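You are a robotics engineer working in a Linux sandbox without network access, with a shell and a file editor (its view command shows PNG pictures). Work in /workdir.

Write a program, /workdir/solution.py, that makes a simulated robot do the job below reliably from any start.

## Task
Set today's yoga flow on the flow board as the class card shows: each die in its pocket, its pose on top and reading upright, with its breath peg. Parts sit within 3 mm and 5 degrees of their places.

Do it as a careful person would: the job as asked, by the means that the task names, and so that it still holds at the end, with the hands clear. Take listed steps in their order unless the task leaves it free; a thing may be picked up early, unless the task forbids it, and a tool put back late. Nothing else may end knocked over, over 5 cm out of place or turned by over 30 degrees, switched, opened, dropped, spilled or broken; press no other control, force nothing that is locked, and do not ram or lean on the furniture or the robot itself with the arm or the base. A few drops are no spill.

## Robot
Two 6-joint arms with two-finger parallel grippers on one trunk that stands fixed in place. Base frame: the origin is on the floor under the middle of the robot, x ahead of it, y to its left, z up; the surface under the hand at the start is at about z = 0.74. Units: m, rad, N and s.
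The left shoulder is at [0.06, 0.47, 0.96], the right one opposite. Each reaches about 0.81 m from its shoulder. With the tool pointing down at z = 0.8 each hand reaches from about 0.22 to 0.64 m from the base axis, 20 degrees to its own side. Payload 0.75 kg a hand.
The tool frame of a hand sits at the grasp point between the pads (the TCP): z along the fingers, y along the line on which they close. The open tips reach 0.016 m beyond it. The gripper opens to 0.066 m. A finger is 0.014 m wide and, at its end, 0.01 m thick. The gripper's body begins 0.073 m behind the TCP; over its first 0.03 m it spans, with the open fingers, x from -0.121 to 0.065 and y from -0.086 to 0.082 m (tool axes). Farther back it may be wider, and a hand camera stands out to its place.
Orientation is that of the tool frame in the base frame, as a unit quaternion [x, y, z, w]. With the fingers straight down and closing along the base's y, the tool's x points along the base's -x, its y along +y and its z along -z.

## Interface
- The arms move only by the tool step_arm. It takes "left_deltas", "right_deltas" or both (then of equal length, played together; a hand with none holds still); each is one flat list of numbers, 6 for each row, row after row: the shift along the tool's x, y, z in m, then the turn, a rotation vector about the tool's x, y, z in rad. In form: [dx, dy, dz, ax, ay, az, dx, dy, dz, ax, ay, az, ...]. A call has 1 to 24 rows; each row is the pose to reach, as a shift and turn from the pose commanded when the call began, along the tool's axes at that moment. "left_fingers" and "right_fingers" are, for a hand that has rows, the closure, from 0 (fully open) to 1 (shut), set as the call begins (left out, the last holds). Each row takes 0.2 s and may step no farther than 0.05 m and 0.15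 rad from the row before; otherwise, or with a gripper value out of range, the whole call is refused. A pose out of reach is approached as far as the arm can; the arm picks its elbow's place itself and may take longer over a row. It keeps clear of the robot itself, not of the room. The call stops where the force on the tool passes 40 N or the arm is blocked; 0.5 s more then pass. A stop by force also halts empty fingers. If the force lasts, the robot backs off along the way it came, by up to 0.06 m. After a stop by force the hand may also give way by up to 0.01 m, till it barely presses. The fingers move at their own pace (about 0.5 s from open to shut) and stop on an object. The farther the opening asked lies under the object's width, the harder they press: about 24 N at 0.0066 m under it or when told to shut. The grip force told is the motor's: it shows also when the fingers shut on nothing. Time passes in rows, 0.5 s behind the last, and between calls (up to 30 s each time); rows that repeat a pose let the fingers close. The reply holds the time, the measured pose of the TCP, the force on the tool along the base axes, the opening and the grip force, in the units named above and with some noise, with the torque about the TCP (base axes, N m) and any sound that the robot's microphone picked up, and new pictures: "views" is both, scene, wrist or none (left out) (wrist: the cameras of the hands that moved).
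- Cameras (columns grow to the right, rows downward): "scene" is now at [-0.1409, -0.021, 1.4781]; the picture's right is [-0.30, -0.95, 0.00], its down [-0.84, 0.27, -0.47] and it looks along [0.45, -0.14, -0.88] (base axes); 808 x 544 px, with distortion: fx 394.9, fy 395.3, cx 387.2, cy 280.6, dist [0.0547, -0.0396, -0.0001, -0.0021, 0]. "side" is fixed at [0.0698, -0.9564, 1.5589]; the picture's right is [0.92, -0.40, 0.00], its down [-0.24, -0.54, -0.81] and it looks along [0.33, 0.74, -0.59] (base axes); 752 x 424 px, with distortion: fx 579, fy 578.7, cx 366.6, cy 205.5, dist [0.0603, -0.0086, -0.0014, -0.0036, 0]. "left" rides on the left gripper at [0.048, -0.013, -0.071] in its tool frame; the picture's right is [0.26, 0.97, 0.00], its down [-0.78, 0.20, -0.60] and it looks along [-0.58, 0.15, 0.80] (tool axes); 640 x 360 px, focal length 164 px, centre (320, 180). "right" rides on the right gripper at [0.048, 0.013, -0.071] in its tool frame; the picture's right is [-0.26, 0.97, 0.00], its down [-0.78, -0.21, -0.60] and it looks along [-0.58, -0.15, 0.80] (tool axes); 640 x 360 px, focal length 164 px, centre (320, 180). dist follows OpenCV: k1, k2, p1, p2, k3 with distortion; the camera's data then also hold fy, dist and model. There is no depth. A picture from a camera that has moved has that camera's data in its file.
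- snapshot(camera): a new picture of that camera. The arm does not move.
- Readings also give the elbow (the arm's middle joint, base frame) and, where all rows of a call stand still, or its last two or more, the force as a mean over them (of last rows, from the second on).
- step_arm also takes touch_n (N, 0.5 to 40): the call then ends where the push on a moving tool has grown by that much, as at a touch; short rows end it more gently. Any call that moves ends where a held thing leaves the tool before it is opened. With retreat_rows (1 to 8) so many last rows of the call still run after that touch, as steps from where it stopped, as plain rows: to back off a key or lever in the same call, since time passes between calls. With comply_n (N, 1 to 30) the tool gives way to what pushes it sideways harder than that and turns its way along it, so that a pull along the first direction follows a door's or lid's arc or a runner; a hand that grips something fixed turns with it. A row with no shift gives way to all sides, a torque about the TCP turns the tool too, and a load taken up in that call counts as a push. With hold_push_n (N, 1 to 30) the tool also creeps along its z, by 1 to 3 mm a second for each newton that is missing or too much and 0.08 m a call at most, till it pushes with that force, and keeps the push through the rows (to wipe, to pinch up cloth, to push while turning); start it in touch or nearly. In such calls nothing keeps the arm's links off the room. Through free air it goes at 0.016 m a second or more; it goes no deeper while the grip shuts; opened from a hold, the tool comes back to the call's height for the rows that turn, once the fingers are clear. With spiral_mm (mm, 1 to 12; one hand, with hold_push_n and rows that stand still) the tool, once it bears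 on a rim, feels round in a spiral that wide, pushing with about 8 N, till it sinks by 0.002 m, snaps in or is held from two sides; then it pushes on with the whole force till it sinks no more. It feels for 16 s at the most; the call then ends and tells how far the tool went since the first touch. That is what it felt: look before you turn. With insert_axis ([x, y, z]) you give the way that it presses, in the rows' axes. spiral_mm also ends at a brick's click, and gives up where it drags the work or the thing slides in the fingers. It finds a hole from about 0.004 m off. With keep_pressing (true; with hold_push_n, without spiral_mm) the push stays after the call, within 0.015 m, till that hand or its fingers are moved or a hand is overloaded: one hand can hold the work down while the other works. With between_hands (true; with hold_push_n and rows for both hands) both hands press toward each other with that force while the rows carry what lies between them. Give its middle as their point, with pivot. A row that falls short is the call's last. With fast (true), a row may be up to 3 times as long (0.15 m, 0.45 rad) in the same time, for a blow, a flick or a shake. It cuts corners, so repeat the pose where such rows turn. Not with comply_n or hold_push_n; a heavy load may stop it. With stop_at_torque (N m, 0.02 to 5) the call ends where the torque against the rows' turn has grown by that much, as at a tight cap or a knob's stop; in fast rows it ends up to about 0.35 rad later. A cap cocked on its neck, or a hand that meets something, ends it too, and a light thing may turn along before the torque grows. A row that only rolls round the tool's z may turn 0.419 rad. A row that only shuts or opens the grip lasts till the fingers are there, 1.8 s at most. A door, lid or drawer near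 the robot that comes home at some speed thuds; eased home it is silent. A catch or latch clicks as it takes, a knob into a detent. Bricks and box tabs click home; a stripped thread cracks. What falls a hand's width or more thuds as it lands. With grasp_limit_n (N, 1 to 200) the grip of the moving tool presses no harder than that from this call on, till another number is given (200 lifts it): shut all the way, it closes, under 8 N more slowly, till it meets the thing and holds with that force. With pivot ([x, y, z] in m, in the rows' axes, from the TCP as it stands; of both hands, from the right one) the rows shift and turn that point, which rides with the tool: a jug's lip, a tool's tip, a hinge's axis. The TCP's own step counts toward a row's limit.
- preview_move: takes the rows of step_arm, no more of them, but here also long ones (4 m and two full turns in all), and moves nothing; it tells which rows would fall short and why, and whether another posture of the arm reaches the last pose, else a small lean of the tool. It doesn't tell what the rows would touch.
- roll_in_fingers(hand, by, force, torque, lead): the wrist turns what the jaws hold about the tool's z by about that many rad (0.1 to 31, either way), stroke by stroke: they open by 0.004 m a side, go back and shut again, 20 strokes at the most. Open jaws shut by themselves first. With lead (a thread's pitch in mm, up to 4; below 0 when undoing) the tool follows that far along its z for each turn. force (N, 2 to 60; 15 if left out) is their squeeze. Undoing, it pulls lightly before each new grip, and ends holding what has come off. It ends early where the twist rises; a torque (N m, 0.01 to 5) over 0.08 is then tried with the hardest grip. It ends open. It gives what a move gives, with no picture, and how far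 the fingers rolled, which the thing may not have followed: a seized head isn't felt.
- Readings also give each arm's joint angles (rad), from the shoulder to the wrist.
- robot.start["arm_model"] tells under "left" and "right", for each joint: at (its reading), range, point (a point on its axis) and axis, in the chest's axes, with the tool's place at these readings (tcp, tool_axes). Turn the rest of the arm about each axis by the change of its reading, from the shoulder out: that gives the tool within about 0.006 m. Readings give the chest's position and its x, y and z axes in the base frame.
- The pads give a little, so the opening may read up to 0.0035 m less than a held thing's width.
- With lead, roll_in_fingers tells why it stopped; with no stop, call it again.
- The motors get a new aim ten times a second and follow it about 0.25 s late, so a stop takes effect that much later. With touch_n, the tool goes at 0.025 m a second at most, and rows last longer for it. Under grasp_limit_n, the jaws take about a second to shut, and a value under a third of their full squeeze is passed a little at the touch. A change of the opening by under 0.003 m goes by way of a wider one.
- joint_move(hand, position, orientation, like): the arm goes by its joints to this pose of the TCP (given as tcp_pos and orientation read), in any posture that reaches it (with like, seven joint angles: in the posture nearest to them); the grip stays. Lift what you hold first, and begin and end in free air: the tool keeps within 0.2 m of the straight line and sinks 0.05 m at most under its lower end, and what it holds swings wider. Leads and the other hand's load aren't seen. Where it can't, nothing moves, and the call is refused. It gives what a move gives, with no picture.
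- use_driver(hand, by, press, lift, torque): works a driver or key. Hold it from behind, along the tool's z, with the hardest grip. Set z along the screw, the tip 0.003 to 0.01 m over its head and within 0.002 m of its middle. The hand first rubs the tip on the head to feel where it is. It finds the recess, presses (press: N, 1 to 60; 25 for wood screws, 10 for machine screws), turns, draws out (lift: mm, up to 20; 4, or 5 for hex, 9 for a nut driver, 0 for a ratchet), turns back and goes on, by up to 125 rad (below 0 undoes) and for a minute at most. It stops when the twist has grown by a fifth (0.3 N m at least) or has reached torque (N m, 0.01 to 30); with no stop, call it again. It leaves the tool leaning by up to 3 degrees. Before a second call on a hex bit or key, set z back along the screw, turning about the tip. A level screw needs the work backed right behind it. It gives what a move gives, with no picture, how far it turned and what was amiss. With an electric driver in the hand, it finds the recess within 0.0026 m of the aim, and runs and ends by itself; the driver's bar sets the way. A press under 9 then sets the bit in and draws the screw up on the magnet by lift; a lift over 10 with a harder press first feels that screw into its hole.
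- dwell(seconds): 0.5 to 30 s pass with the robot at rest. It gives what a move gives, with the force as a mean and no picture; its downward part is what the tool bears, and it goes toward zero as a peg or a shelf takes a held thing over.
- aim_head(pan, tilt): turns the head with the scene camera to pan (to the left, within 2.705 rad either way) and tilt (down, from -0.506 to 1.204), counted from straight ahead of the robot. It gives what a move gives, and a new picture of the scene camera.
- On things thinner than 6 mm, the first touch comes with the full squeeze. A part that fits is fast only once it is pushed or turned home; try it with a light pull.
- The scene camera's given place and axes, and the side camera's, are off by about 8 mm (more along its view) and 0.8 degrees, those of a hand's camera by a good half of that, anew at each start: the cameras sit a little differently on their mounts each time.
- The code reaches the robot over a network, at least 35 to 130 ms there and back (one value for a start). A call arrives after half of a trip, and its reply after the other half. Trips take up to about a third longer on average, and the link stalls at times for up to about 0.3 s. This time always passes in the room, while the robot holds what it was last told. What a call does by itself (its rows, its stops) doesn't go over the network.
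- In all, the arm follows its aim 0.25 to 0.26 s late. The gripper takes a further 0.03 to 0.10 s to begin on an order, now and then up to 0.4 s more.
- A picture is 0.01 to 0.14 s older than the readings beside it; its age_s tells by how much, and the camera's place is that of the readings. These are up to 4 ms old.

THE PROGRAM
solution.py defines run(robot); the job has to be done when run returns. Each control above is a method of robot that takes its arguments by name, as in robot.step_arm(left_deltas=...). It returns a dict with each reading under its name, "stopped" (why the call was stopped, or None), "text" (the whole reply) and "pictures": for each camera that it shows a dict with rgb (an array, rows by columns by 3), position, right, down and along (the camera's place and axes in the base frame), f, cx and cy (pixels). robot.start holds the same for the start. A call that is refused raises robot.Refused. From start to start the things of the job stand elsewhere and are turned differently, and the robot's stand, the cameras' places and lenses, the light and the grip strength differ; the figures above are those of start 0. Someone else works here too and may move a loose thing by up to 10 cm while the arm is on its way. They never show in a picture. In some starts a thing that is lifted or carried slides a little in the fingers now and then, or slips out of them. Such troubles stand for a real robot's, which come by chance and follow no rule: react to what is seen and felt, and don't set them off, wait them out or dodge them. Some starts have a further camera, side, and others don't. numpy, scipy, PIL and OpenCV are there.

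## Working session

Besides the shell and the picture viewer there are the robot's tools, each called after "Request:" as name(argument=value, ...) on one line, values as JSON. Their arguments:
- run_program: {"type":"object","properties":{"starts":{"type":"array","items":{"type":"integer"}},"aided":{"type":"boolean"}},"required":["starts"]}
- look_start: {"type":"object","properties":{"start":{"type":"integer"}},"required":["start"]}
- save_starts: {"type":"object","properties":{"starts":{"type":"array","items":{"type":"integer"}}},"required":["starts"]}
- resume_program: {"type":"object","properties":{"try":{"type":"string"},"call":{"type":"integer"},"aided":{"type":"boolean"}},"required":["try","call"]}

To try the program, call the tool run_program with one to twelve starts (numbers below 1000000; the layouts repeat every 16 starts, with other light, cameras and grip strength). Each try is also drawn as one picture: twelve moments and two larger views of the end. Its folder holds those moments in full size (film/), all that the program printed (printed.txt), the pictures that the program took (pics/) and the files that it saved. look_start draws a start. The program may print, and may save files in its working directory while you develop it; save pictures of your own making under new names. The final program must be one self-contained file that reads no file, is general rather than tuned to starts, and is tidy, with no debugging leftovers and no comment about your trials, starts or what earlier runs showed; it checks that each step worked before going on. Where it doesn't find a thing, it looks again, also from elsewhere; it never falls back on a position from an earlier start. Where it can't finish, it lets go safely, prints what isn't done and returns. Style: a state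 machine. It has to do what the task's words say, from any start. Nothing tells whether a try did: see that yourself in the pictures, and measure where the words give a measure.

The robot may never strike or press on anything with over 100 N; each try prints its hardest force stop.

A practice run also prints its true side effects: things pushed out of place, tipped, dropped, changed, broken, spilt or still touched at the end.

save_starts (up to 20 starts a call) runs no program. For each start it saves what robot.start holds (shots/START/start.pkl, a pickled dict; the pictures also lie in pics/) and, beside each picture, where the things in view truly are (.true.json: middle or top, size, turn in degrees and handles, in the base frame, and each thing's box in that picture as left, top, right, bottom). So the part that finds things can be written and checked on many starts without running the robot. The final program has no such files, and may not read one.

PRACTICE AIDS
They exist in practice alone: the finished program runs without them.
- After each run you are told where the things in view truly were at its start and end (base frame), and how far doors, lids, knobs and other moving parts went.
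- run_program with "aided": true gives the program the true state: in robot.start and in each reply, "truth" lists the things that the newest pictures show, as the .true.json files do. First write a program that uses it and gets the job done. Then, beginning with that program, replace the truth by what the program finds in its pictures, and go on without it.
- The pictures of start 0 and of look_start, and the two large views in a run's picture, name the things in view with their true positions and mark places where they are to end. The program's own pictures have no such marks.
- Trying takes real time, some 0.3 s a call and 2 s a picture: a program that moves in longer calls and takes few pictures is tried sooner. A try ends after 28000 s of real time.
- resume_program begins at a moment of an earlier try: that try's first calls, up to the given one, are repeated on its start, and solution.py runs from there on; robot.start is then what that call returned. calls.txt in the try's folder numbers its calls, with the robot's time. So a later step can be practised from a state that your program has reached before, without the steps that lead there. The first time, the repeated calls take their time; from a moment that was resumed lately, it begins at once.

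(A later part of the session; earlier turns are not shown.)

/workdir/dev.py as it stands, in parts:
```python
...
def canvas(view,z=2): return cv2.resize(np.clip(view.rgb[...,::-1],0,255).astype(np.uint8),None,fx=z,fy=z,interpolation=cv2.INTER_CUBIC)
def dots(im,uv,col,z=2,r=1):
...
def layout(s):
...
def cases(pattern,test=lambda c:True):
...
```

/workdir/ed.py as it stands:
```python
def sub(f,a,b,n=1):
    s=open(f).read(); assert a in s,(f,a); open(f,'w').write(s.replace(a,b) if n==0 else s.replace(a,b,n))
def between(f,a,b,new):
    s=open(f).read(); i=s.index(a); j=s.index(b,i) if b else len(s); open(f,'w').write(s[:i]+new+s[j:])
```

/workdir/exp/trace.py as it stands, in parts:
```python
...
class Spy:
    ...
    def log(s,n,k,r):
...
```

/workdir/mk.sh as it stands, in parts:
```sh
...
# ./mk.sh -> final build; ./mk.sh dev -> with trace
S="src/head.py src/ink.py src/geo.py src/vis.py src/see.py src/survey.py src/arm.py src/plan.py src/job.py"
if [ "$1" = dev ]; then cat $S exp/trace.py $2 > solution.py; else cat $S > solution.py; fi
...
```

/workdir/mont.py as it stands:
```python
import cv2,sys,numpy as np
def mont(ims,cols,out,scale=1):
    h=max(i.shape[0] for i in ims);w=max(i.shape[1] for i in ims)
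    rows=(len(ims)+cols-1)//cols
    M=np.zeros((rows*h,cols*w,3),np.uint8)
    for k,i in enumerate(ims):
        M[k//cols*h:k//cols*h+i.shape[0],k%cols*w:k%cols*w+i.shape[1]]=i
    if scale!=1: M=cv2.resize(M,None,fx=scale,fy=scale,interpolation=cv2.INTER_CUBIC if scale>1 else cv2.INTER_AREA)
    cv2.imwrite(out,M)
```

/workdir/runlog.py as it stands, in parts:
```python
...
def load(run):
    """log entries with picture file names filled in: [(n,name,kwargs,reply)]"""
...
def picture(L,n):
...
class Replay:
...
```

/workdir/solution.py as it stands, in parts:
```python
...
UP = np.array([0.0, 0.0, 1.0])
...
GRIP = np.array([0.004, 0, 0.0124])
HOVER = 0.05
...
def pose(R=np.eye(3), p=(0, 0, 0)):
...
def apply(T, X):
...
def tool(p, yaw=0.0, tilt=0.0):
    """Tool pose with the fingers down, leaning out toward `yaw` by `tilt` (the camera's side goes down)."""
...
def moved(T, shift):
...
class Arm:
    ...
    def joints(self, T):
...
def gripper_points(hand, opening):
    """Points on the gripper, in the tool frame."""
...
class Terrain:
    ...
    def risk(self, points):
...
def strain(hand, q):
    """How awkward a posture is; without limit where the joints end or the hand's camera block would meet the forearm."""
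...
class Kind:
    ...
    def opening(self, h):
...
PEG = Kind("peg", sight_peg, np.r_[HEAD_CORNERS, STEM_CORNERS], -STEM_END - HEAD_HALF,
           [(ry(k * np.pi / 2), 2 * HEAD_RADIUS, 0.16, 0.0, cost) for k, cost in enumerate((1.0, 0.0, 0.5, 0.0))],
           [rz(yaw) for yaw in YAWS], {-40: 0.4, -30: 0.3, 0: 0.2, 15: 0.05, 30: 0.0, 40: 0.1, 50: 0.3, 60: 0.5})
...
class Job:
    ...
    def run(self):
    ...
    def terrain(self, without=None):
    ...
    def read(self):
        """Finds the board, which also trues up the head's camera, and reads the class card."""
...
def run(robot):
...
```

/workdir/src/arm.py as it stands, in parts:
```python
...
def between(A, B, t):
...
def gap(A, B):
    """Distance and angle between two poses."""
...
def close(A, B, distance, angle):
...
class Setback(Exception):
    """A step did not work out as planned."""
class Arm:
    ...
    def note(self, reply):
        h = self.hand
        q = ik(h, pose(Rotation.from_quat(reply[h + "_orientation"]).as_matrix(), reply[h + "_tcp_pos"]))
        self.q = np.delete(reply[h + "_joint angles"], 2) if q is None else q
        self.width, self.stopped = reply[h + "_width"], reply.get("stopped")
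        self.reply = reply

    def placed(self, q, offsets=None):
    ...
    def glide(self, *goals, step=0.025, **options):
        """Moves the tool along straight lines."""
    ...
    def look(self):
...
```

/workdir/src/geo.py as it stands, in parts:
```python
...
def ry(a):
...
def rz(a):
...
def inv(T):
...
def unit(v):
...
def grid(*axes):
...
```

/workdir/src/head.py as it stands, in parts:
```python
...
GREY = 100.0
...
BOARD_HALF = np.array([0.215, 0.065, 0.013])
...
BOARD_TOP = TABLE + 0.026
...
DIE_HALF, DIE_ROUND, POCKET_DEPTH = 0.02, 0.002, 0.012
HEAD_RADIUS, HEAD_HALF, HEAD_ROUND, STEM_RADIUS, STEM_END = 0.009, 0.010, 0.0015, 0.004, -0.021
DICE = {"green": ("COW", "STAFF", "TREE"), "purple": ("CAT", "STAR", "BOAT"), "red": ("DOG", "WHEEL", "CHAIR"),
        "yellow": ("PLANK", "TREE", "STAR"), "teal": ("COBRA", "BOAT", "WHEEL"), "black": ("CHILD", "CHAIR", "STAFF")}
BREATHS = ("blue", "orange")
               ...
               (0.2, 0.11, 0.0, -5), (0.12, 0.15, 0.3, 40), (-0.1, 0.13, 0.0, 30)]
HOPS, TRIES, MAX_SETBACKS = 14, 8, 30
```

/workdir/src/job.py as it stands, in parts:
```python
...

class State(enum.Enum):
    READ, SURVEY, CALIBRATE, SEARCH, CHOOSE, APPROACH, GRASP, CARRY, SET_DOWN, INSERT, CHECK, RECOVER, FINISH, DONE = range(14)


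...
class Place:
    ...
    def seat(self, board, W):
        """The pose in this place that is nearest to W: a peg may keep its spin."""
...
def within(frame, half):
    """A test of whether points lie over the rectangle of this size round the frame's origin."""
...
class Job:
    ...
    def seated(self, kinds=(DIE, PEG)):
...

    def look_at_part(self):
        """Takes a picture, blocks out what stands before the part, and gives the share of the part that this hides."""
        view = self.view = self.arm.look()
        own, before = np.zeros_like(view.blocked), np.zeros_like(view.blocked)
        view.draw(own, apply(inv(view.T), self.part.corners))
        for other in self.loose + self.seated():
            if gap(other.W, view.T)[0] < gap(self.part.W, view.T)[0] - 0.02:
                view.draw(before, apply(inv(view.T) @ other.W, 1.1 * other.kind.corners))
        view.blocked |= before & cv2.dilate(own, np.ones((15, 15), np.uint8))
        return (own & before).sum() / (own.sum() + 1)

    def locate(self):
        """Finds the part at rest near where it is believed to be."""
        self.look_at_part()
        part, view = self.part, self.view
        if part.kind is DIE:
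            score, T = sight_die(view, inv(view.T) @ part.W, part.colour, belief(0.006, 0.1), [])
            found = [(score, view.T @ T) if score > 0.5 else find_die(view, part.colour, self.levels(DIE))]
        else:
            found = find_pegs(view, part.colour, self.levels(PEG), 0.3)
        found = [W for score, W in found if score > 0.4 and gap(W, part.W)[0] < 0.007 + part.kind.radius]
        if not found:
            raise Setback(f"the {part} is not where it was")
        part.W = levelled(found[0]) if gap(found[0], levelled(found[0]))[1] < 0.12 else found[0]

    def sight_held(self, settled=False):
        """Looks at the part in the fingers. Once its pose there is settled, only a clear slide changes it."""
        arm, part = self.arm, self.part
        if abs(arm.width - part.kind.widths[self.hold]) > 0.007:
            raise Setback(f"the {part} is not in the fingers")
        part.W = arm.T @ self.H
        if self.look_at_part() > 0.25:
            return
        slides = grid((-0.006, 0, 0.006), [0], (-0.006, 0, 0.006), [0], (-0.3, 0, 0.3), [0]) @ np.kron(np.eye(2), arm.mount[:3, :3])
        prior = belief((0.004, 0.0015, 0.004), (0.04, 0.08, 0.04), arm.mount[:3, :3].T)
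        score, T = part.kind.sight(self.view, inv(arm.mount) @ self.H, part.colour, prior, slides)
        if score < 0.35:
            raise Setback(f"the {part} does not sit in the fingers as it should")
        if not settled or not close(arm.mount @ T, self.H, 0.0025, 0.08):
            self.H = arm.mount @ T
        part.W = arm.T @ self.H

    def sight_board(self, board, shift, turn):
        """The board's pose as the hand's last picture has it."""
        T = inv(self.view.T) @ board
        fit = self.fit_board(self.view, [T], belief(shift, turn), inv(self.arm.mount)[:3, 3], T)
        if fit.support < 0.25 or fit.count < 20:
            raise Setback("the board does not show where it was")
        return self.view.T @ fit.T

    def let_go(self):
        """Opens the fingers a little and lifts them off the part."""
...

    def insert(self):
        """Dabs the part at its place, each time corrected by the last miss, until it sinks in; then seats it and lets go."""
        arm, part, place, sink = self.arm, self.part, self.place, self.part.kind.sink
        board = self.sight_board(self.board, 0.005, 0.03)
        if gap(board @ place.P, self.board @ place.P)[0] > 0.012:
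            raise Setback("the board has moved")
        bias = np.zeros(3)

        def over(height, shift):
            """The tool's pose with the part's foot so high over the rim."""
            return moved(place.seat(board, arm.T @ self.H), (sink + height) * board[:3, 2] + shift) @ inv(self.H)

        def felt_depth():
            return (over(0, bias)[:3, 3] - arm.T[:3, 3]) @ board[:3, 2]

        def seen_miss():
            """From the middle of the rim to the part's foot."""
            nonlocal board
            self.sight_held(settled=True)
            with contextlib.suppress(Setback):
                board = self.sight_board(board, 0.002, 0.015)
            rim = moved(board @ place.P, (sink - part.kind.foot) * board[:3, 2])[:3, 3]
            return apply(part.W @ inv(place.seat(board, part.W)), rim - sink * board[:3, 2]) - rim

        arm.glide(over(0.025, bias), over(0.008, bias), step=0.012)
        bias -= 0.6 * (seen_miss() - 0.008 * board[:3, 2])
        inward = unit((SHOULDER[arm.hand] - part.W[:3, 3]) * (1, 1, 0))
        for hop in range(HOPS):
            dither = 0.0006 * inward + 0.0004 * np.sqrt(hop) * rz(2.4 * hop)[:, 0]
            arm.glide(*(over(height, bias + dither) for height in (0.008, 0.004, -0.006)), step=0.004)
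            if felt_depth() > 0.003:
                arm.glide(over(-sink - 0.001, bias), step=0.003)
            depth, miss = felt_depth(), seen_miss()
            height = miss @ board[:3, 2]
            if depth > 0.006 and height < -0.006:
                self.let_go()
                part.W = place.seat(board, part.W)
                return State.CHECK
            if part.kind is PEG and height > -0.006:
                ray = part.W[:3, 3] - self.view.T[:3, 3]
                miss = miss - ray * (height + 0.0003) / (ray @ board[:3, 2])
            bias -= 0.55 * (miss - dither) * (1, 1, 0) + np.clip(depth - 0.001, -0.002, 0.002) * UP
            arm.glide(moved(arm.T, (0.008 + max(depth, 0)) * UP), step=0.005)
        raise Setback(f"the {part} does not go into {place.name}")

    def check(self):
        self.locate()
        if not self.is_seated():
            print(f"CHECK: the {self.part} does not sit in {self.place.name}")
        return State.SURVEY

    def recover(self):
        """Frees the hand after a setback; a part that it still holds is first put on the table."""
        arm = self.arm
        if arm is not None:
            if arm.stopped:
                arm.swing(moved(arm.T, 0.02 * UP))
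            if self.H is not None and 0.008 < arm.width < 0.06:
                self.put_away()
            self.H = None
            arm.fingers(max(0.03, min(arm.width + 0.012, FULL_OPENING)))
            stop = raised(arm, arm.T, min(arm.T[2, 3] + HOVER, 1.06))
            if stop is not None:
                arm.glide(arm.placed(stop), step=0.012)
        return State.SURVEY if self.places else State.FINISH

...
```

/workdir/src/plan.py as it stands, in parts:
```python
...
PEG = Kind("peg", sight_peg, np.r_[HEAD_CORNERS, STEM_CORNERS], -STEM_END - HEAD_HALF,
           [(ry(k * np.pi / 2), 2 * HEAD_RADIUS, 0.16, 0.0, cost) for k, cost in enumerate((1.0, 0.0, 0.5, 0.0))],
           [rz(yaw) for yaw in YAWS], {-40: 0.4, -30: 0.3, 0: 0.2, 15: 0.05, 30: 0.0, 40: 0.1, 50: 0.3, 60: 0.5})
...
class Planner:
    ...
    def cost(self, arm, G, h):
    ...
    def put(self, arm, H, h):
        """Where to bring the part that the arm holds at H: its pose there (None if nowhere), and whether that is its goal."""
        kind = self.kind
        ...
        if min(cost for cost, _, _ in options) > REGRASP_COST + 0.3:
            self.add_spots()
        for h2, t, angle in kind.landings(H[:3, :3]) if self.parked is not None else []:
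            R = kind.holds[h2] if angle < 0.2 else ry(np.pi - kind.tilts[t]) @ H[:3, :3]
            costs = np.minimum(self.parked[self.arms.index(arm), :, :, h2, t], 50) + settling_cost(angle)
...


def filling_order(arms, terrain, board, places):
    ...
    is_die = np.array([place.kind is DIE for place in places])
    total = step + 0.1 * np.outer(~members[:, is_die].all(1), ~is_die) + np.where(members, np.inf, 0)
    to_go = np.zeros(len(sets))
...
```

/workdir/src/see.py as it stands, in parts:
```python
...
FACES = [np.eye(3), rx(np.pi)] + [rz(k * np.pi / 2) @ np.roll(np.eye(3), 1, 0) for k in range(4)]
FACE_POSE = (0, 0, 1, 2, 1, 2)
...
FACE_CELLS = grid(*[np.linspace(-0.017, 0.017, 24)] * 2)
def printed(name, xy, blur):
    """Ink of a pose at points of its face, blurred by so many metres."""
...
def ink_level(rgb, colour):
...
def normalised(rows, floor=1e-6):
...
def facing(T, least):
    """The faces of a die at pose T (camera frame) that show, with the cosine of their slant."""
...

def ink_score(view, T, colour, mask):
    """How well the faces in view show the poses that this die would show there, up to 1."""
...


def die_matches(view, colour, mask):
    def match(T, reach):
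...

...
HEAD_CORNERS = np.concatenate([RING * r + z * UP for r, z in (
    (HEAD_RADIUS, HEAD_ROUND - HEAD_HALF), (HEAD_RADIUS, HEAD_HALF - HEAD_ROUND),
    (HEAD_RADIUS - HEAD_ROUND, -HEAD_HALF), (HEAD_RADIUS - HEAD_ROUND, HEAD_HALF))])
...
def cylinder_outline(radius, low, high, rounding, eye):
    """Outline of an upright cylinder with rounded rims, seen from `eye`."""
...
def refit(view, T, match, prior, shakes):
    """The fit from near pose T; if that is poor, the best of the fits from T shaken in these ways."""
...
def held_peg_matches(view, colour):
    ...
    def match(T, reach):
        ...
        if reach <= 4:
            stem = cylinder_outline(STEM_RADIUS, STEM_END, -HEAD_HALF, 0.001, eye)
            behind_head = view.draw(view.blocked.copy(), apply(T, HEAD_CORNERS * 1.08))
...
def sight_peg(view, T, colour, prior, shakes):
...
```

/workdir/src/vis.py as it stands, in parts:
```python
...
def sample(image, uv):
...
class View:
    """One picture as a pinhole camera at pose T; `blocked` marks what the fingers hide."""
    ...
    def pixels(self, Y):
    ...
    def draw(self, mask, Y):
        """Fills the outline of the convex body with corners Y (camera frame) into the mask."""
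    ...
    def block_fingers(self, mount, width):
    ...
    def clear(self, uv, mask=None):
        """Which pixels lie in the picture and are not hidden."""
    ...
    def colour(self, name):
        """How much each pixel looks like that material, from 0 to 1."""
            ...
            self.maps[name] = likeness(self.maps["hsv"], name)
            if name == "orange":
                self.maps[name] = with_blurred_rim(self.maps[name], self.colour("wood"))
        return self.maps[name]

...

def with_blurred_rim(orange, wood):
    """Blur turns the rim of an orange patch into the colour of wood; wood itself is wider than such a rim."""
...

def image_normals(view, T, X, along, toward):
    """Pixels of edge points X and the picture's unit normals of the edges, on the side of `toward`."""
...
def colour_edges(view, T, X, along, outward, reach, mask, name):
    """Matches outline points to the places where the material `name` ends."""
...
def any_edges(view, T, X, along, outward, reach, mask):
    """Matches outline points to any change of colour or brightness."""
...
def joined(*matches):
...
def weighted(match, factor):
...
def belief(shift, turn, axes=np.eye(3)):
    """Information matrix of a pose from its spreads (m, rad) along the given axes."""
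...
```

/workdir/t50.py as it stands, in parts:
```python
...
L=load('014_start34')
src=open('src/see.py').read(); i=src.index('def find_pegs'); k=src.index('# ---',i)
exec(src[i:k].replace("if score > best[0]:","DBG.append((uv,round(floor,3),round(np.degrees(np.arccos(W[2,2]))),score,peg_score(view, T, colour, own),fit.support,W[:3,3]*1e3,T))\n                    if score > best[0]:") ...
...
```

```bash
cd /workdir && cat > state.py <<'E'
# state.at(run, n, G): the Job of that run after call n, rebuilt with the classes in namespace G (dev's globals)
import pickle,os,io,contextlib,numpy as np
from runlog import Replay
def plain(run,n):
    f=f'v/state_{run}_{n}.pkl'
    if not os.path.exists(f):
        src=open(f'runs/{run}/solution.py').read(); ns={}; exec(src,ns)
        spy=ns['Spy'](Replay(run,n)); j=ns['Job'](spy)
        with contextlib.redirect_stdout(io.StringIO()), contextlib.suppress(StopIteration,RuntimeError): j.run()
        d=dict(arms=[{k:v for k,v in vars(a).items() if k not in('robot',)} for a in j.arms],
               loose=[(p.kind.name,p.colour,p.W) for p in j.loose],places=[(p.kind.name,p.colour,p.P,p.name,p.filled) for p in j.places],
               part=j.loose.index(j.part) if j.part in j.loose else None,place=j.places.index(j.place) if j.place else None,arm=j.arms.index(j.arm) if j.arm else None,
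               rest={k:getattr(j,k) for k in 'lens gain board card holder woodwork spots G H hold'.split()})
        pickle.dump(d,open(f,'wb'))
    return pickle.load(open(f,'rb'))
def at(run,n,G):
    d=plain(run,n); K={'die':G['DIE'],'peg':G['PEG']}
    class R: start=Replay(run).start
    j=G['Job'](R)
    for a,v in zip(j.arms,d['arms']): vars(a).update(v)
    vars(j).update(d['rest']); j.loose=[G['Part'](K[k],c,W) for k,c,W in d['loose']]
    for k,c,P,name,f in d['places']: j.places.append(G['Place'](K[k],c,P,name)); j.places[-1].filled=f
    j.part=None if d['part'] is None else j.loose[d['part']]; j.place=None if d['place'] is None else j.places[d['place']]; j.arm=None if d['arm'] is None else j.arms[d['arm']]
    return j
E
cat > t51.py <<'E'
from dev import *
import state
j=state.at('013_start36',333,globals())
a=j.arms[0]; ter=j.terrain(j.part); goal=j.board@j.place.P; print(goal[:3,3],j.H[:3,3],j.place.name)
pts=gripper_points('left',PEG.opening(0))
for grip in (GRIP,j.H[:3,3]):
  for up in (0.003,.006):
    print('grip',grip*1e3,'up',up)
    for tilt in (30,35,40,45,48,50,55):
        row=''
        for yaw in range(-75,16,15):
            G=tool(goal[:3,3]+up*UP,np.radians(yaw),np.radians(tilt))@pose(p=-grip); q=a.joints(G); q2=a.joints(moved(G,HOVER*UP))
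            row+=' | %s %4.1f'%('  reach  ' if q is None else 'q1 %.2f q2 %.2f s%4.1f'%(q[1],q[2],strain('left',q)),ter.risk(apply(G,pts)))
        print('  ',tilt,row)
E
time python3 t51.py
```

```text
[ 0.7  0.   0.8] [ 0.  0.  0.] hole 1
grip [  4.    0.   12.4] up 0.003
   30  |   reach    0.0 |   reach    0.0 |   reach    0.0 |   reach    0.0 |   reach    0.0 |   reach    0.0 |   reach    0.0
   35  |   reach    0.0 |   reach    0.0 |   reach    0.0 |   reach    0.0 |   reach    0.0 |   reach    0.0 |   reach    0.0
   40  |   reach    0.0 |   reach    0.0 |   reach    0.0 | q1 1.39 q2 0.23 s inf  0.0 |   reach    0.0 |   reach    0.0 |   reach    0.0
   45  |   reach    0.7 |   reach    0.2 | q1 1.24 q2 0.56 s inf  0.2 | q1 1.22 q2 0.62 s inf  0.0 | q1 1.31 q2 0.43 s inf  0.0 |   reach    0.0 |   reach    0.0
   48  |   reach    0.7 | q1 1.37 q2 0.32 s inf  0.2 | q1 1.20 q2 0.67 s inf  0.2 | q1 1.18 q2 0.72 s 0.5  0.2 | q1 1.25 q2 0.57 s inf  0.0 |   reach    0.0 |   reach    0.0
   50  |   reach    0.7 | q1 1.32 q2 0.45 s inf  0.7 | q1 1.18 q2 0.73 s 0.6  0.2 | q1 1.16 q2 0.77 s 0.4  0.2 | q1 1.23 q2 0.64 s inf  0.2 |   reach    0.0 |   reach    0.0
   55  |   reach    inf | q1 1.26 q2 0.62 s inf  inf | q1 1.15 q2 0.84 s 0.4  0.7 | q1 1.14 q2 0.88 s inf  0.7 | q1 1.19 q2 0.76 s 0.7  2.5 |   reach    0.0 |   reach    0.0
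grip [  4.    0.   12.4] up 0.006
   30  |   reach    0.0 |   reach    0.0 |   reach    0.0 |   reach    0.0 |   reach    0.0 |   reach    0.0 |   reach    0.0
   35  |   reach    0.0 |   reach    0.0 |   reach    0.0 |   reach    0.0 |   reach    0.0 |   reach    0.0 |   reach    0.0
   40  |   reach    0.0 |   reach    0.0 |   reach    0.0 | q1 1.37 q2 0.25 s inf  0.0 |   reach    0.0 |   reach    0.0 |   reach    0.0
   45  |   reach    0.2 |   reach    0.2 | q1 1.24 q2 0.57 s inf  0.2 | q1 1.21 q2 0.62 s inf  0.0 | q1 1.30 q2 0.43 s inf  0.0 |   reach    0.0 |   reach    0.0
   48  |   reach    0.7 | q1 1.36 q2 0.33 s inf  0.2 | q1 1.19 q2 0.68 s 0.7  0.2 | q1 1.17 q2 0.72 s 0.5  0.0 | q1 1.24 q2 0.58 s inf  0.0 |   reach    0.0 |   reach    0.0
   50  |   reach    0.7 | q1 1.31 q2 0.46 s inf  0.7 | q1 1.18 q2 0.73 s 0.5  0.2 | q1 1.16 q2 0.78 s 0.4  0.0 | q1 1.22 q2 0.64 s inf  0.0 |   reach    0.0 |   reach    0.0
   55  |   reach    inf | q1 1.26 q2 0.62 s inf  inf | q1 1.15 q2 0.85 s 0.4  0.2 | q1 1.13 q2 0.88 s inf  0.7 | q1 1.19 q2 0.76 s 0.7  0.7 |   reach    0.0 |   reach    0.0
grip [ 2.7  0.1  8.9] up 0.003
   30  |   reach    0.0 |   reach    0.0 |   reach    0.0 |   reach    0.0 |   reach    0.0 |   reach    0.0 |   reach    0.0
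   35  |   reach    0.0 |   reach    0.0 |   reach    0.0 |   reach    0.0 |   reach    0.0 |   reach    0.0 |   reach    0.0
   40  |   reach    0.2 |   reach    0.0 |   reach    0.0 |   reach    0.0 |   reach    0.0 |   reach    0.0 |   reach    0.0
   45  |   reach    0.7 |   reach    0.2 | q1 1.26 q2 0.53 s inf  0.2 | q1 1.24 q2 0.59 s inf  0.2 | q1 1.34 q2 0.38 s inf  0.0 |   reach    0.0 |   reach    0.0
   48  |   reach    0.7 |   reach    0.7 | q1 1.22 q2 0.65 s inf  0.7 | q1 1.20 q2 0.69 s inf  0.2 | q1 1.27 q2 0.54 s inf  0.2 |   reach    0.0 |   reach    0.0
   50  |   reach    inf | q1 1.35 q2 0.40 s inf  inf | q1 1.20 q2 0.71 s inf  0.7 | q1 1.18 q2 0.75 s 0.6  0.2 | q1 1.25 q2 0.61 s inf  0.7 |   reach    0.0 |   reach    0.0
   55  |   reach    inf | q1 1.28 q2 0.58 s inf  inf | q1 1.17 q2 0.82 s 0.6  inf | q1 1.15 q2 0.86 s inf  inf | q1 1.21 q2 0.73 s inf  inf |   reach    inf |   reach    inf
grip [ 2.7  0.1  8.9] up 0.006
   30  |   reach    0.0 |   reach    0.0 |   reach    0.0 |   reach    0.0 |   reach    0.0 |   reach    0.0 |   reach    0.0
   35  |   reach    0.0 |   reach    0.0 |   reach    0.0 |   reach    0.0 |   reach    0.0 |   reach    0.0 |   reach    0.0
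   40  |   reach    0.0 |   reach    0.0 |   reach    0.0 |   reach    0.0 |   reach    0.0 |   reach    0.0 |   reach    0.0
   45  |   reach    0.7 |   reach    0.2 | q1 1.26 q2 0.53 s inf  0.2 | q1 1.23 q2 0.59 s inf  0.0 | q1 1.33 q2 0.38 s inf  0.0 |   reach    0.0 |   reach    0.0
   48  |   reach    0.7 |   reach    0.2 | q1 1.21 q2 0.65 s inf  0.2 | q1 1.19 q2 0.70 s 0.7  0.2 | q1 1.27 q2 0.54 s inf  0.0 |   reach    0.0 |   reach    0.0
   50  |   reach    2.5 | q1 1.34 q2 0.41 s inf  2.5 | q1 1.19 q2 0.71 s 0.7  0.2 | q1 1.17 q2 0.75 s 0.5  0.2 | q1 1.24 q2 0.61 s inf  0.2 |   reach    0.0 |   reach    0.0
   55  |   reach    inf | q1 1.28 q2 0.59 s inf  inf | q1 1.16 q2 0.82 s 0.5  0.7 | q1 1.15 q2 0.86 s inf  0.2 | q1 1.21 q2 0.74 s inf  2.5 |   reach    0.0 |   reach    0.0
real	2m21.746s
user	2m21.524s
sys	0m1.409s
```

```bash
cd /workdir && cat > t52.py <<'E'
from dev import *
import collections
rows=[]; ims=[]
for run in sorted(glob.glob('runs/01[34]_*')):
    C=pickle.load(open(run+'/cases.pkl','rb')); L=load(run); tr={n:r.get('truth') for n,nm,k,r in L if nm=='snapshot'}
    for a,c in zip(C,C[1:]):
        if c['kind']=='peg' and a['why']=='locate' and c['why']=='sight_held':
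            v=View(picture(L,c['n']),c['T']@c['mount'],c['gain']); v.block_fingers(c['mount'],c['width'])
            prior = belief((0.004, 0.0015, 0.004), (0.04, 0.08, 0.04), c['mount'][:3, :3].T)
            s,T=sight_peg(v,inv(c['mount'])@c['H'],c['colour'],prior,[]); H=c['mount']@T
            a0=np.degrees(np.arctan2(c['H'][0,2],-c['H'][2,2])); a1=np.degrees(np.arctan2(H[0,2],-H[2,2]))
            t=[t for t in tr[c['n']] if 'peg' in t['name'] and t['centre'][2]>.79 and 'breath' in t['name']]
            rows.append((run[-6:],c['n'],c['hand'][0],c['colour'][0],a0,a1-a0,np.degrees(H[1,2]),*((H[:3,3]-c['H'][:3,3])*1e3),s,t[0]['tilt'] if t else -1))
            if len(rows)%9==0:
                im=canvas(v,8)
                for TT,col in((T,(0,255,0)),):
                    for o in (cylinder_outline(HEAD_RADIUS, -HEAD_HALF, HEAD_HALF, HEAD_ROUND, inv(TT)[:3,3]),cylinder_outline(STEM_RADIUS, STEM_END, -HEAD_HALF, 0.001, inv(TT)[:3,3])): dots(im,v.pixels(apply(TT,o[0])),col,8,2)
                u=(v.pixels(T[:3,3])*8).astype(int); ims.append(im[u[1]-330:u[1]+250,u[0]-220:u[0]+220])
for r in sorted(rows,key=lambda r:r[4]): print('%s %4d %s %s a0 %5.1f da %5.1f side %4.1f  d %4.1f %4.1f %4.1f s%.2f true %.1f'%r)
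mont(ims,4,'v/a.png',.8)
E
python3 t52.py | awk 'NR%2==0'
```

```text
tart36  361 l b a0 -50.2 da   3.0 side  0.1  d -0.9  0.0 -2.0 s0.86 true 1.0
tart36  469 l b a0 -50.2 da   2.6 side  0.1  d -1.1 -0.0 -1.9 s0.90 true 1.0
tart36  409 l b a0 -50.1 da   2.7 side -0.2  d -1.4  0.3 -2.0 s0.88 true 0.0
tart36  385 l b a0 -50.1 da   3.0 side -0.1  d -1.0  0.2 -2.3 s0.93 true 1.0
tart36  333 l b a0 -50.0 da   2.7 side -0.5  d -0.8  0.1 -1.9 s0.87 true 1.0
tart36  455 l b a0 -49.9 da   3.3 side -0.3  d -0.8  0.2 -1.8 s0.98 true 0.0
tart36  694 l b a0 -49.9 da   1.7 side  0.1  d -0.5  0.1 -4.1 s1.00 true 0.0
tart29  800 r b a0 -40.5 da   4.0 side  0.1  d -2.1 -0.6  0.0 s0.91 true 0.0
tart28  170 r o a0 -40.3 da   3.5 side  0.2  d -0.2  0.1  2.2 s0.95 true 1.0
tart36   81 l b a0 -40.1 da   3.3 side -0.0  d -0.7  0.3 -0.3 s0.86 true 1.0
tart28  605 r o a0 -40.1 da   3.7 side  0.4  d -0.6  0.0  1.1 s0.92 true 0.0
tart36  215 l b a0 -40.0 da   3.3 side  0.1  d -1.6  0.3  1.6 s0.88 true 0.0
tart29  538 l o a0 -39.9 da   3.8 side -0.2  d -2.1  0.4  1.8 s0.96 true 1.0
tart36   33 l o a0 -39.8 da   2.1 side  0.3  d -0.7 -0.1 -1.5 s0.77 true 2.0
tart28  661 l o a0 -30.4 da   4.2 side  0.5  d -1.3 -0.2  0.7 s0.95 true 2.0
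tart33  132 l o a0 -30.3 da   3.4 side -0.3  d -0.2  0.2  1.4 s0.94 true 1.0
tart34  626 l o a0 -30.2 da   3.4 side -0.0  d -1.3  0.1  2.2 s0.84 true 0.0
tart34  278 l b a0 -30.2 da   1.4 side -0.2  d -1.1  0.3  1.8 s0.81 true 0.0
tart28  435 l o a0 -30.1 da   2.6 side -0.1  d -0.7 -0.2  1.5 s0.93 true 0.0
tart28  197 l b a0 -30.1 da   3.3 side -0.2  d -1.0 -0.2  0.9 s0.85 true 1.0
tart34  117 r b a0 -30.1 da   3.4 side  0.8  d -0.3 -0.3  1.1 s0.78 true 0.0
tart37  167 r o a0 -30.0 da   3.3 side -0.6  d -0.4  0.4 -1.6 s0.91 true 1.0
tart29  271 l o a0 -30.0 da   4.3 side -0.6  d  0.1  0.2  0.1 s0.80 true 0.0
tart28  294 l b a0 -30.0 da   3.9 side  0.0  d -0.8  0.0  1.2 s0.83 true 0.0
tart37   35 l b a0 -30.0 da   3.6 side -0.7  d  0.4  0.6 -0.9 s0.85 true 1.0
tart29  211 l b a0 -30.0 da  -0.6 side -0.4  d -0.2  0.0 -1.8 s0.96 true 0.0
tart36  303 r b a0 -30.0 da   2.7 side  0.3  d -0.7 -0.3 -1.3 s0.99 true 0.0
tart37  431 r b a0 -30.0 da   4.1 side -0.4  d  0.5  0.5 -2.5 s0.75 true 0.0
tart33  643 r o a0 -29.9 da   3.6 side  0.4  d -2.2 -0.3  2.1 s0.96 true 0.0
tart28  725 r b a0 -29.9 da   3.8 side  0.2  d -0.9 -0.1  1.5 s0.87 true 1.0
tart33  561 r b a0 -29.9 da   3.2 side  0.2  d -0.4 -0.4  2.1 s0.88 true 0.0
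tart28  550 l b a0 -29.9 da   3.8 side  0.1  d  0.1 -0.0  0.9 s0.83 true 1.0
tart29  816 l b a0 -29.9 da   3.7 side -0.2  d -1.6  0.3  1.7 s0.93 true 0.0
tart36   60 l o a0 -29.9 da   3.3 side  0.2  d -0.4  0.2 -0.9 s0.94 true 1.0
tart33  577 l b a0 -29.8 da   3.4 side -0.4  d -0.4  0.3 -0.2 s0.85 true 0.0
tart33  172 l b a0 -15.1 da   2.9 side  0.1  d  0.0  0.2  0.6 s0.89 true 0.0
tart37  491 l o a0 -15.0 da   1.1 side  0.2  d  0.5  0.2 -0.8 s0.89 true 0.0
tart33   86 l b a0 -14.9 da   3.0 side -0.2  d  0.0  0.2  1.3 s0.93 true 0.0
tart36  624 l b a0 -14.9 da   2.1 side  0.3  d -1.0  0.2  0.1 s0.66 true 1.0
tart29  475 l b a0 -14.9 da   2.4 side -0.4  d -1.1  0.3  2.9 s0.64 true 0.0
tart36  274 l b a0 -14.4 da   2.7 side -0.0  d  0.0  0.3 -1.6 s0.77 true 1.0
tart36  858 l b a0  40.1 da  -0.7 side  0.1  d -0.4  0.3  0.6 s1.03 true 0.0
```

View /workdir/v/a.png

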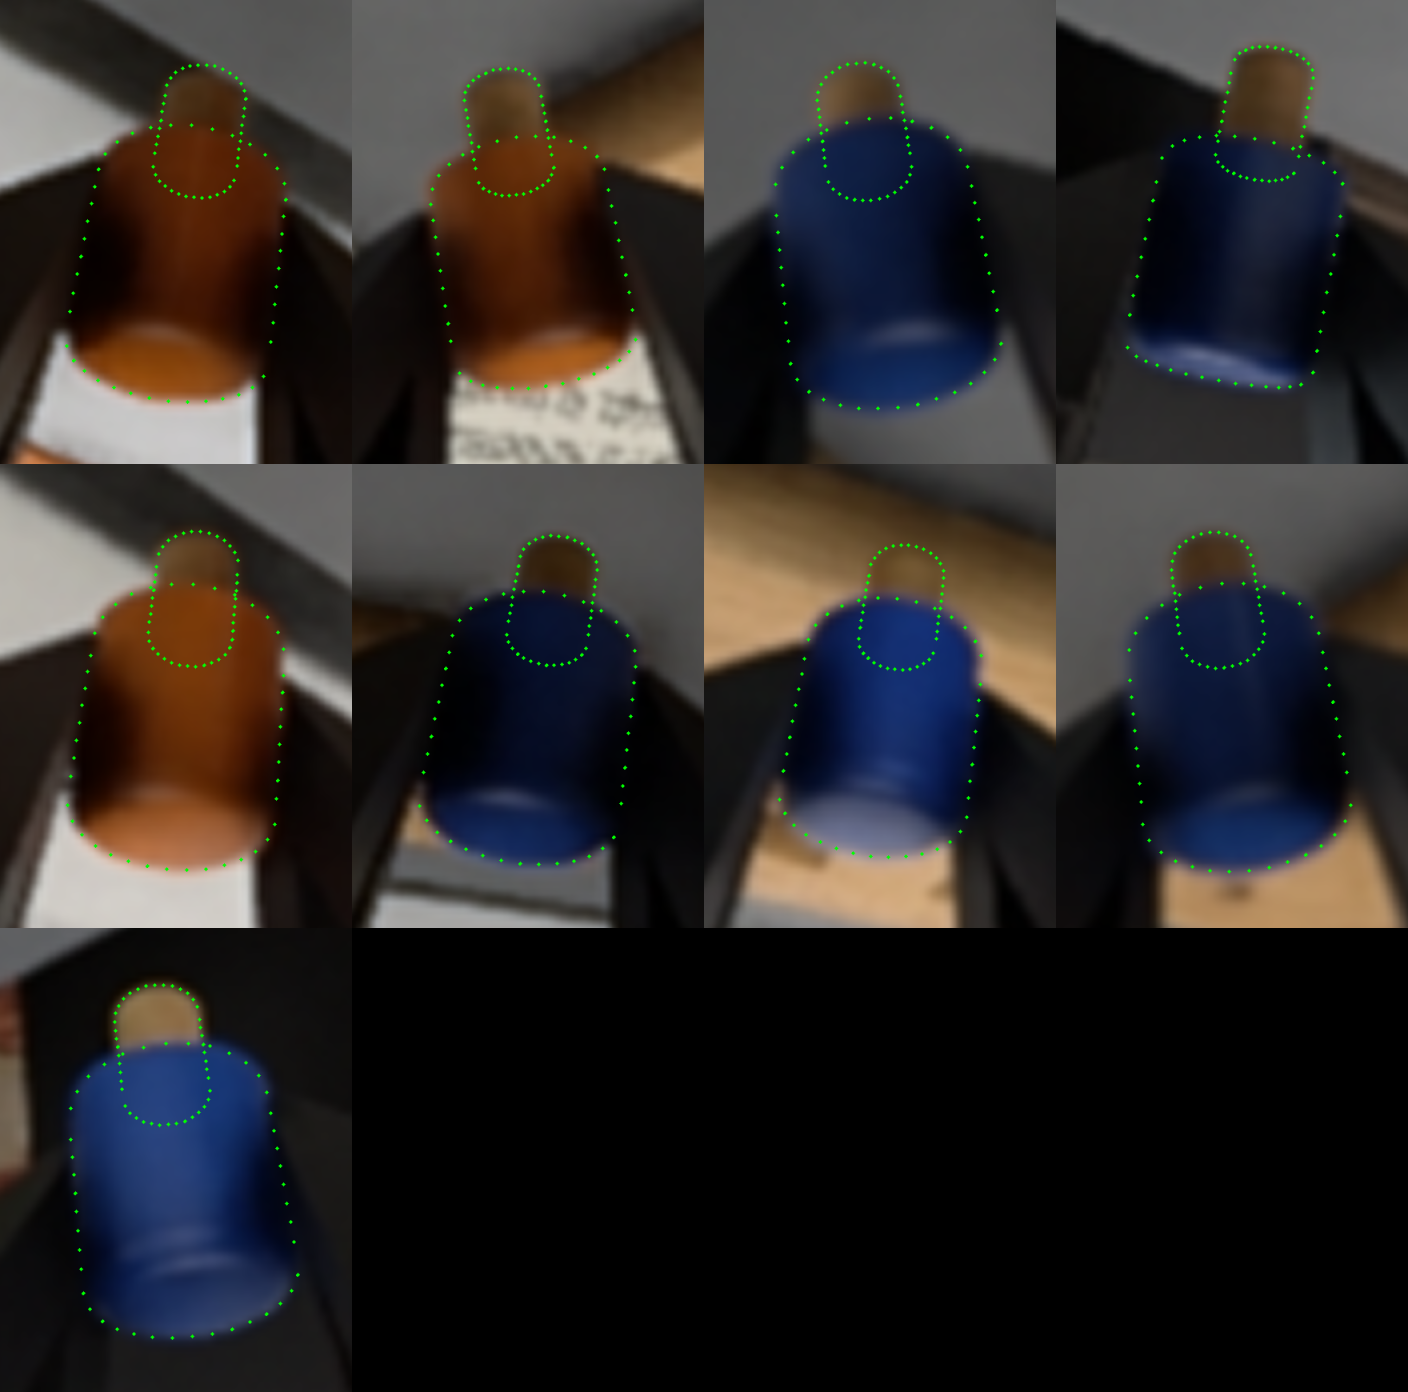

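```bash
cd /workdir && python3 -c "
from dev import *
print([t for t in layout(0) if 'breath' in t['name']][0])"
cat > t53.py <<'E'
from dev import *
import dev
data=[]
for run in sorted(glob.glob('runs/01[34]_*')):
    C=pickle.load(open(run+'/cases.pkl','rb')); L=load(run)
    for a,c in zip(C,C[1:]):
        if c['kind']=='peg' and a['why']=='locate' and c['why']=='sight_held':
            v=View(picture(L,c['n']),c['T']@c['mount'],c['gain']); v.block_fingers(c['mount'],c['width']); data.append((c,v))
data=data[::2]
def matches(view,colour,hr,hh,hro,sr,se,sro):
    def match(T, reach):
        eye = inv(T)[:3, 3]
        head = cylinder_outline(hr, -hh, hh, hro, eye)
        gleams = (head[2][:, 2] * np.sign(eye[2]) > 0.3) & (abs(unit(eye)[2]) < 0.65)
        found = [colour_edges(view, T, *(part[~gleams] for part in head), reach, view.blocked, colour)]
        if reach <= 4:
            stem = cylinder_outline(sr, se, -hh, sro, eye)
            behind_head = view.draw(view.blocked.copy(), apply(T, HEAD_CORNERS * 1.08))
            found += [any_edges(view, T, *stem, reach, behind_head),
                      weighted(any_edges(view, T, *(part[gleams] for part in head), reach, view.blocked), 0.6)]
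        return joined(*found)
    return match
base=dict(hr=9,hh=10,hro=1.5,sr=4,se=-21,sro=1)
for ch in [{},dict(se=-20),dict(sro=2),dict(sro=3),dict(hro=1),dict(hro=2),dict(sr=4.4),dict(hh=10.3),dict(hr=8.8)]+eval(sys.argv[1]):
    P={k:x*1e-3 for k,x in {**base,**ch}.items()}; R=[]
    for c,v in data:
        prior = belief((0.004, 0.0015, 0.004), (0.04, 0.08, 0.04), c['mount'][:3, :3].T)
        m=matches(v,c['colour'],**P); f=refit(v,inv(c['mount'])@c['H'],m,prior,[]); H=c['mount']@f.T
        X,uv,n,w=m(f.T,2); r=((v.pixels(apply(f.T,X))-uv)*n).sum(1)
        a0=np.degrees(np.arctan2(c['H'][0,2],-c['H'][2,2])); a1=np.degrees(np.arctan2(H[0,2],-H[2,2]))
        R.append((a1-a0,*((H[:3,3]-c['H'][:3,3])*1e3),np.sqrt((w*np.minimum(r*r,.5)).sum()/w.sum())*100))
    print(ch,'mean',np.mean(R,0),'sd',np.std(R,0))
E
python3 t53.py "[]"
```

```text
{'name': 'blue breath peg', 'centre': [0.282, 0.084, 0.755], 'size': [0.018, 0.018, 0.031], 'yaw': 177.0, 'tilt': 0, 'foot_top_z': [0.74, 0.771], 'box': [260, 216, 268, 230]}
{} mean [ 3.  -0.7  0.1  0.1 28.9] sd [ 0.9  0.8  0.3  1.5  7.1]
{'se': -20} mean [ 0.2 -0.5  0.  -0.2 29.6] sd [ 0.9  0.7  0.2  1.7  7.4]
{'sro': 2} mean [ 1.4 -0.5  0.  -0.1 28.5] sd [ 0.7  0.8  0.2  1.6  6.9]
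{'sro': 3} mean [-0.2 -0.4  0.  -0.3 29.5] sd [ 0.8  0.8  0.2  1.7  6.5]
{'hro': 1} mean [ 2.1 -1.1  0.1  0.7 29. ] sd [ 0.8  0.8  0.3  1.6  6.9]
{'hro': 2} mean [ 3.5 -0.3  0.  -0.5 32.2] sd [ 1.2  0.9  0.2  1.2  8. ]
{'sr': 4.4} mean [ 3.6 -0.7  0.1  0.2 35.4] sd [ 1.4  0.8  0.3  1.4  7.7]
{'hh': 10.3} mean [ 1.9 -1.1  0.1  0.9 29.5] sd [ 0.9  0.8  0.3  1.5  7. ]
{'hr': 8.8} mean [ 3.3 -0.4  0.  -0.3 31.1] sd [ 1.1  0.9  0.2  1.3  7.5]
```

```bash
cd /workdir && sed -i 's/^for ch in \[{}.*+eval/for ch in eval/' t53.py && python3 t53.py "[dict(sro=2.5),dict(sro=2.5,hro=1.3),dict(sro=2,hro=1.2),dict(sro=2,se=-20.5),dict(sro=2.5,sr=3.9),dict(sro=2.5,sr=4.15),dict(sro=2,hro=1.2,hr=8.9),dict(sro=2.5,hr=9.1)]"
```

```text
{'sro': 2.5} mean [ 0.6 -0.5  0.  -0.3 29. ] sd [ 0.7  0.7  0.2  1.7  6.5]
{'sro': 2.5, 'hro': 1.3} mean [ 0.3 -0.6  0.  -0.  29. ] sd [ 0.7  0.7  0.3  1.8  6.2]
{'sro': 2, 'hro': 1.2} mean [ 0.9 -0.8  0.1  0.2 28.6] sd [ 0.7  0.7  0.3  1.8  6.7]
{'sro': 2, 'se': -20.5} mean [-0.1 -0.5  0.  -0.2 28.9] sd [ 0.9  0.8  0.2  1.6  6.8]
{'sro': 2.5, 'sr': 3.9} mean [ 0.4 -0.4  0.  -0.4 28.4] sd [ 0.7  0.7  0.2  1.8  6.2]
{'sro': 2.5, 'sr': 4.15} mean [ 1.  -0.5  0.1 -0.1 29.9] sd [ 0.8  0.8  0.2  1.6  6.6]
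{'sro': 2, 'hro': 1.2, 'hr': 8.9} mean [ 1.2 -0.6  0.   0.  28.8] sd [ 0.6  0.8  0.3  1.7  7. ]
{'sro': 2.5, 'hr': 9.1} mean [ 0.4 -0.6  0.  -0.1 29.7] sd [ 0.7  0.7  0.3  1.8  6. ]
```

```bash
cd /workdir && cp -r src src_014 && cat > e1.py <<'E'
from ed import *
sub('src/head.py',"HEAD_RADIUS, HEAD_HALF, HEAD_ROUND, STEM_RADIUS, STEM_END = 0.009, 0.010, 0.0015, 0.004, -0.021",
 "HEAD_RADIUS, HEAD_HALF, HEAD_ROUND = 0.009, 0.010, 0.0015\nSTEM_RADIUS, STEM_END, STEM_ROUND = 0.004, -0.021, 0.0026")
sub('src/see.py',"STEM_END, -HEAD_HALF, 0.001, eye)","STEM_END, -HEAD_HALF, STEM_ROUND, eye)")
between('src/see.py','def ink_score(','def die_matches(','''def without_shading(level, free):
    """The values at a face's free cells, less their smooth part."""
    sums, shares = (cv2.GaussianBlur(np.float32(x).reshape(24, 24), (0, 0), 4).ravel() for x in (level * free, free))
    return level[free] - sums[free] / shares[free]


def ink_score(view, T, colour, mask):
    """How well the faces in view show the poses that this die would show there, up to 1."""
    total = weights = 0.0
    for k, slant in facing(T, 0.15):
        uv = view.pixels(apply(T, np.c_[FACE_CELLS, np.full(len(FACE_CELLS), DIE_HALF)] @ FACES[k].T))
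        free = view.clear(uv, mask)
        if free.mean() > 0.3:
            blur = max(0.0006, 0.7 * T[2, 3] / view.f[0] / np.sqrt(slant))
            wanted = without_shading(printed(DICE[colour][FACE_POSE[k]], FACE_CELLS, blur), free)
            seen = without_shading(ink_level(sample(view.rgb, uv), colour), free)
            weight = free.mean() * slant ** 1.5
            total += weight * normalised(wanted) @ normalised(seen, 0.02 * GREY)
            weights += weight
    return total / (weights + 0.02)


''')
sub('src/vis.py','''            if name == "orange":
                self.maps[name] = with_blurred_rim(self.maps[name], self.colour("wood"))
''','''            if name in BREATHS:
                wood = self.colour("wood")
                self.maps[name] = with_blurred_rim(self.maps[name], wood if name == "orange" else 1 - wood)
''')
between('src/vis.py','def with_blurred_rim','def image_normals','''def with_blurred_rim(own, blend):
    """Blur makes the rim of an orange patch look like wood, and that of a blue one on wood grey; such a rim is thin."""
    rim = cv2.morphologyEx(blend * (own < 0.5), cv2.MORPH_TOPHAT, np.ones((5, 5), np.uint8))
    return np.maximum(own, rim * cv2.dilate(own, np.ones((3, 3), np.uint8)))


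''')
sub('src/arm.py','''        self.width, self.stopped = reply[h + "_width"], reply.get("stopped")
''','''        self.width, self.stopped = reply[h + "_width"], reply.get("stopped")
        self.holding = self.width > 0.006 and reply[h + "_gripper_force"] > 5
''')
sub('src/plan.py','''[(ry(k * np.pi / 2), 2 * HEAD_RADIUS, 0.16, 0.0, cost) for k, cost in enumerate((1.0, 0.0, 0.5, 0.0))],''',
 '''[(ry(k * np.pi / 2), 2 * HEAD_RADIUS, 0.4 if k % 2 else 0.12, 0.0, cost) for k, cost in enumerate((1.0, 0.0, 0.5, 0.0))],''')
sub('src/plan.py','R = kind.holds[h2] if angle < 0.2 else','R = kind.holds[h2] if angle < 0.12 else')
sub('src/plan.py','total = step + 0.1 * np.outer(','total = step + 0.25 * np.outer(')
between('src/job.py','    def look_at_part','    def locate','''    def look_at_part(self):
        """Takes a picture and blocks out what hides the part: the board, and other parts, whose share of it is given."""
        view = self.view = self.arm.look()
        corners = self.part.corners
        own, before = (np.zeros_like(view.blocked) for _ in range(2))
        view.draw(own, apply(inv(view.T), corners))
        for other in self.loose + self.seated():
            if gap(other.W, view.T)[0] < gap(self.part.W, view.T)[0] - 0.02:
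                view.draw(before, apply(inv(view.T) @ other.W, 1.1 * other.kind.corners))
        view.blocked |= before & cv2.dilate(own, np.ones((15, 15), np.uint8))
        if corners[:, 2].min() < BOARD_TOP - 0.004 and within(self.board, BOARD_HALF[:2])(self.part.W[:3, 3]):
            above = view.draw(np.zeros_like(own), apply(inv(view.T), np.maximum(corners, (-1, -1, BOARD_TOP))))
            view.blocked |= cv2.dilate(own & ~above, np.ones((3, 3), np.uint8)) & ~above
        return (own & before).sum() / (own.sum() + 1)

''')
between('src/job.py','        slides = grid(','    def sight_board','''        slides = np.r_[grid((-0.006, 0, 0.006), [0], (-0.006, 0, 0.006), [0], (-0.3, 0, 0.3), [0]),
                       np.outer((-0.012, -0.018, -0.024), np.r_[arm.T[2, :3], 0, 0, 0])] @ np.kron(np.eye(2), arm.mount[:3, :3])
        prior = belief((0.004, 0.0015, 0.004), (0.04, 0.08, 0.04), arm.mount[:3, :3].T)
        score, T = part.kind.sight(self.view, inv(arm.mount) @ self.H, part.colour, prior, slides)
        if score > 0.3 and not (settled and close(arm.mount @ T, self.H, 0.0025, 0.08)):
            self.H = arm.mount @ T
        part.W = arm.T @ self.H
        if score <= 0.3 or np.linalg.norm(self.H[:3, 3] - GRIP) > 0.012:
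            raise Setback(f"the {part} does not sit in the fingers as it should")

''')
between('src/job.py','    def insert(self)','    def check','''    def insert(self):
        """Lowers the part into its place and stirs it if it bears on the rim. Each new try is corrected by the last miss."""
        arm, part, place, sink = self.arm, self.part, self.place, self.part.kind.sink
        board = self.sight_board(self.board, 0.005, 0.03)
        if gap(board @ place.P, self.board @ place.P)[0] > 0.012:
            raise Setback("the board has moved")
        bias = np.zeros(3)

        def over(height, shift):
            """The tool's pose with the part's foot so high over the rim."""
            return moved(place.seat(board, arm.T @ self.H), (sink + height) * board[:3, 2] + shift) @ inv(self.H)

        def felt_depth():
            return (over(0, bias)[:3, 3] - arm.T[:3, 3]) @ board[:3, 2]

        def seen_miss():
            """From the middle of the rim to the part's foot."""
            nonlocal board
            self.sight_held(settled=True)
            with contextlib.suppress(Setback):
                board = self.sight_board(board, 0.002, 0.015)
            rim = moved(board @ place.P, (sink - part.kind.foot) * board[:3, 2])[:3, 3]
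            return apply(part.W @ inv(place.seat(board, part.W)), rim - sink * board[:3, 2]) - rim

        arm.glide(over(0.025, bias), over(0.008, bias), step=0.012)
        bias -= 0.6 * (seen_miss() - 0.008 * board[:3, 2])
        H = self.H
        for hop in range(HOPS):
            if self.H is not H and self.planner.cost(arm, over(0.003 - sink, 0 * UP), self.hold) == np.inf:
                arm.glide(moved(arm.T, 0.03 * UP), step=0.012)
                return State.CARRY
            dither = 0.0005 * np.sqrt(hop) * rz(2.4 * hop)[:, 0]
            arm.glide(*(over(height, bias + dither) for height in (0.008, 0.004, -0.006)), step=0.004)
            if felt_depth() < 0.004:
                arm.glide(*(over(height, bias + dither + rz(hop) @ shift) for height, shift in STIRRING))
            if felt_depth() > 0.004:
                arm.glide(moved(arm.T, (felt_depth() - sink - 0.0015) * UP), step=0.003)
            depth, miss = felt_depth(), seen_miss()
            height = miss @ board[:3, 2]
            if depth > 0.006 and height < -0.006:
                self.let_go()
                part.W = place.seat(board, part.W)
                return State.CHECK
            bias -= 0.4 * (miss - dither) * (1, 1, 0) + np.clip(height + depth, -0.002, 0.002) * UP
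            arm.glide(moved(arm.T, (0.008 + max(depth, 0)) * UP), step=0.005)
        raise Setback(f"the {part} does not go into {place.name}")

''')
sub('src/job.py','''            if self.H is not None and 0.008 < arm.width < 0.06:''','''            if self.H is not None and arm.holding:''')
sub('src/job.py','''class State(''','''STIRRING = [(-0.003 - 0.006 * t, (0.0014 + 0.0008 * t) * rz(4 * np.pi * t)[:, 0] * (t < 1)) for t in np.linspace(0, 1, 18)]


class State(''')
sub('src/head.py','HOPS, TRIES, MAX_SETBACKS = 14, 8, 30','HOPS, TRIES, MAX_SETBACKS = 7, 8, 40')
E
python3 e1.py && grep -h "gripper_force" -r runs/014_start34/calls.txt | head -2; python3 - <<'E'
import pickle,numpy as np
L=pickle.load(open('/workdir/runs/014_start34/log.pkl','rb'))
import collections
print(collections.Counter((round(r['left_width'],2),round(r['left_gripper_force'])) for n,nm,k,r in L if not isinstance(r,str) and 'left_width' in r))
E
```

```text
Counter({(0.07, 0): 451, (0.02, 33): 103, (0.04, 33): 68, (0.05, 0): 45, (0.03, 0): 19, (0.04, 32): 10, (0.02, 34): 9, (0.02, 32): 8, (0.04, 34): 6, (0.06, 0): 6})
```

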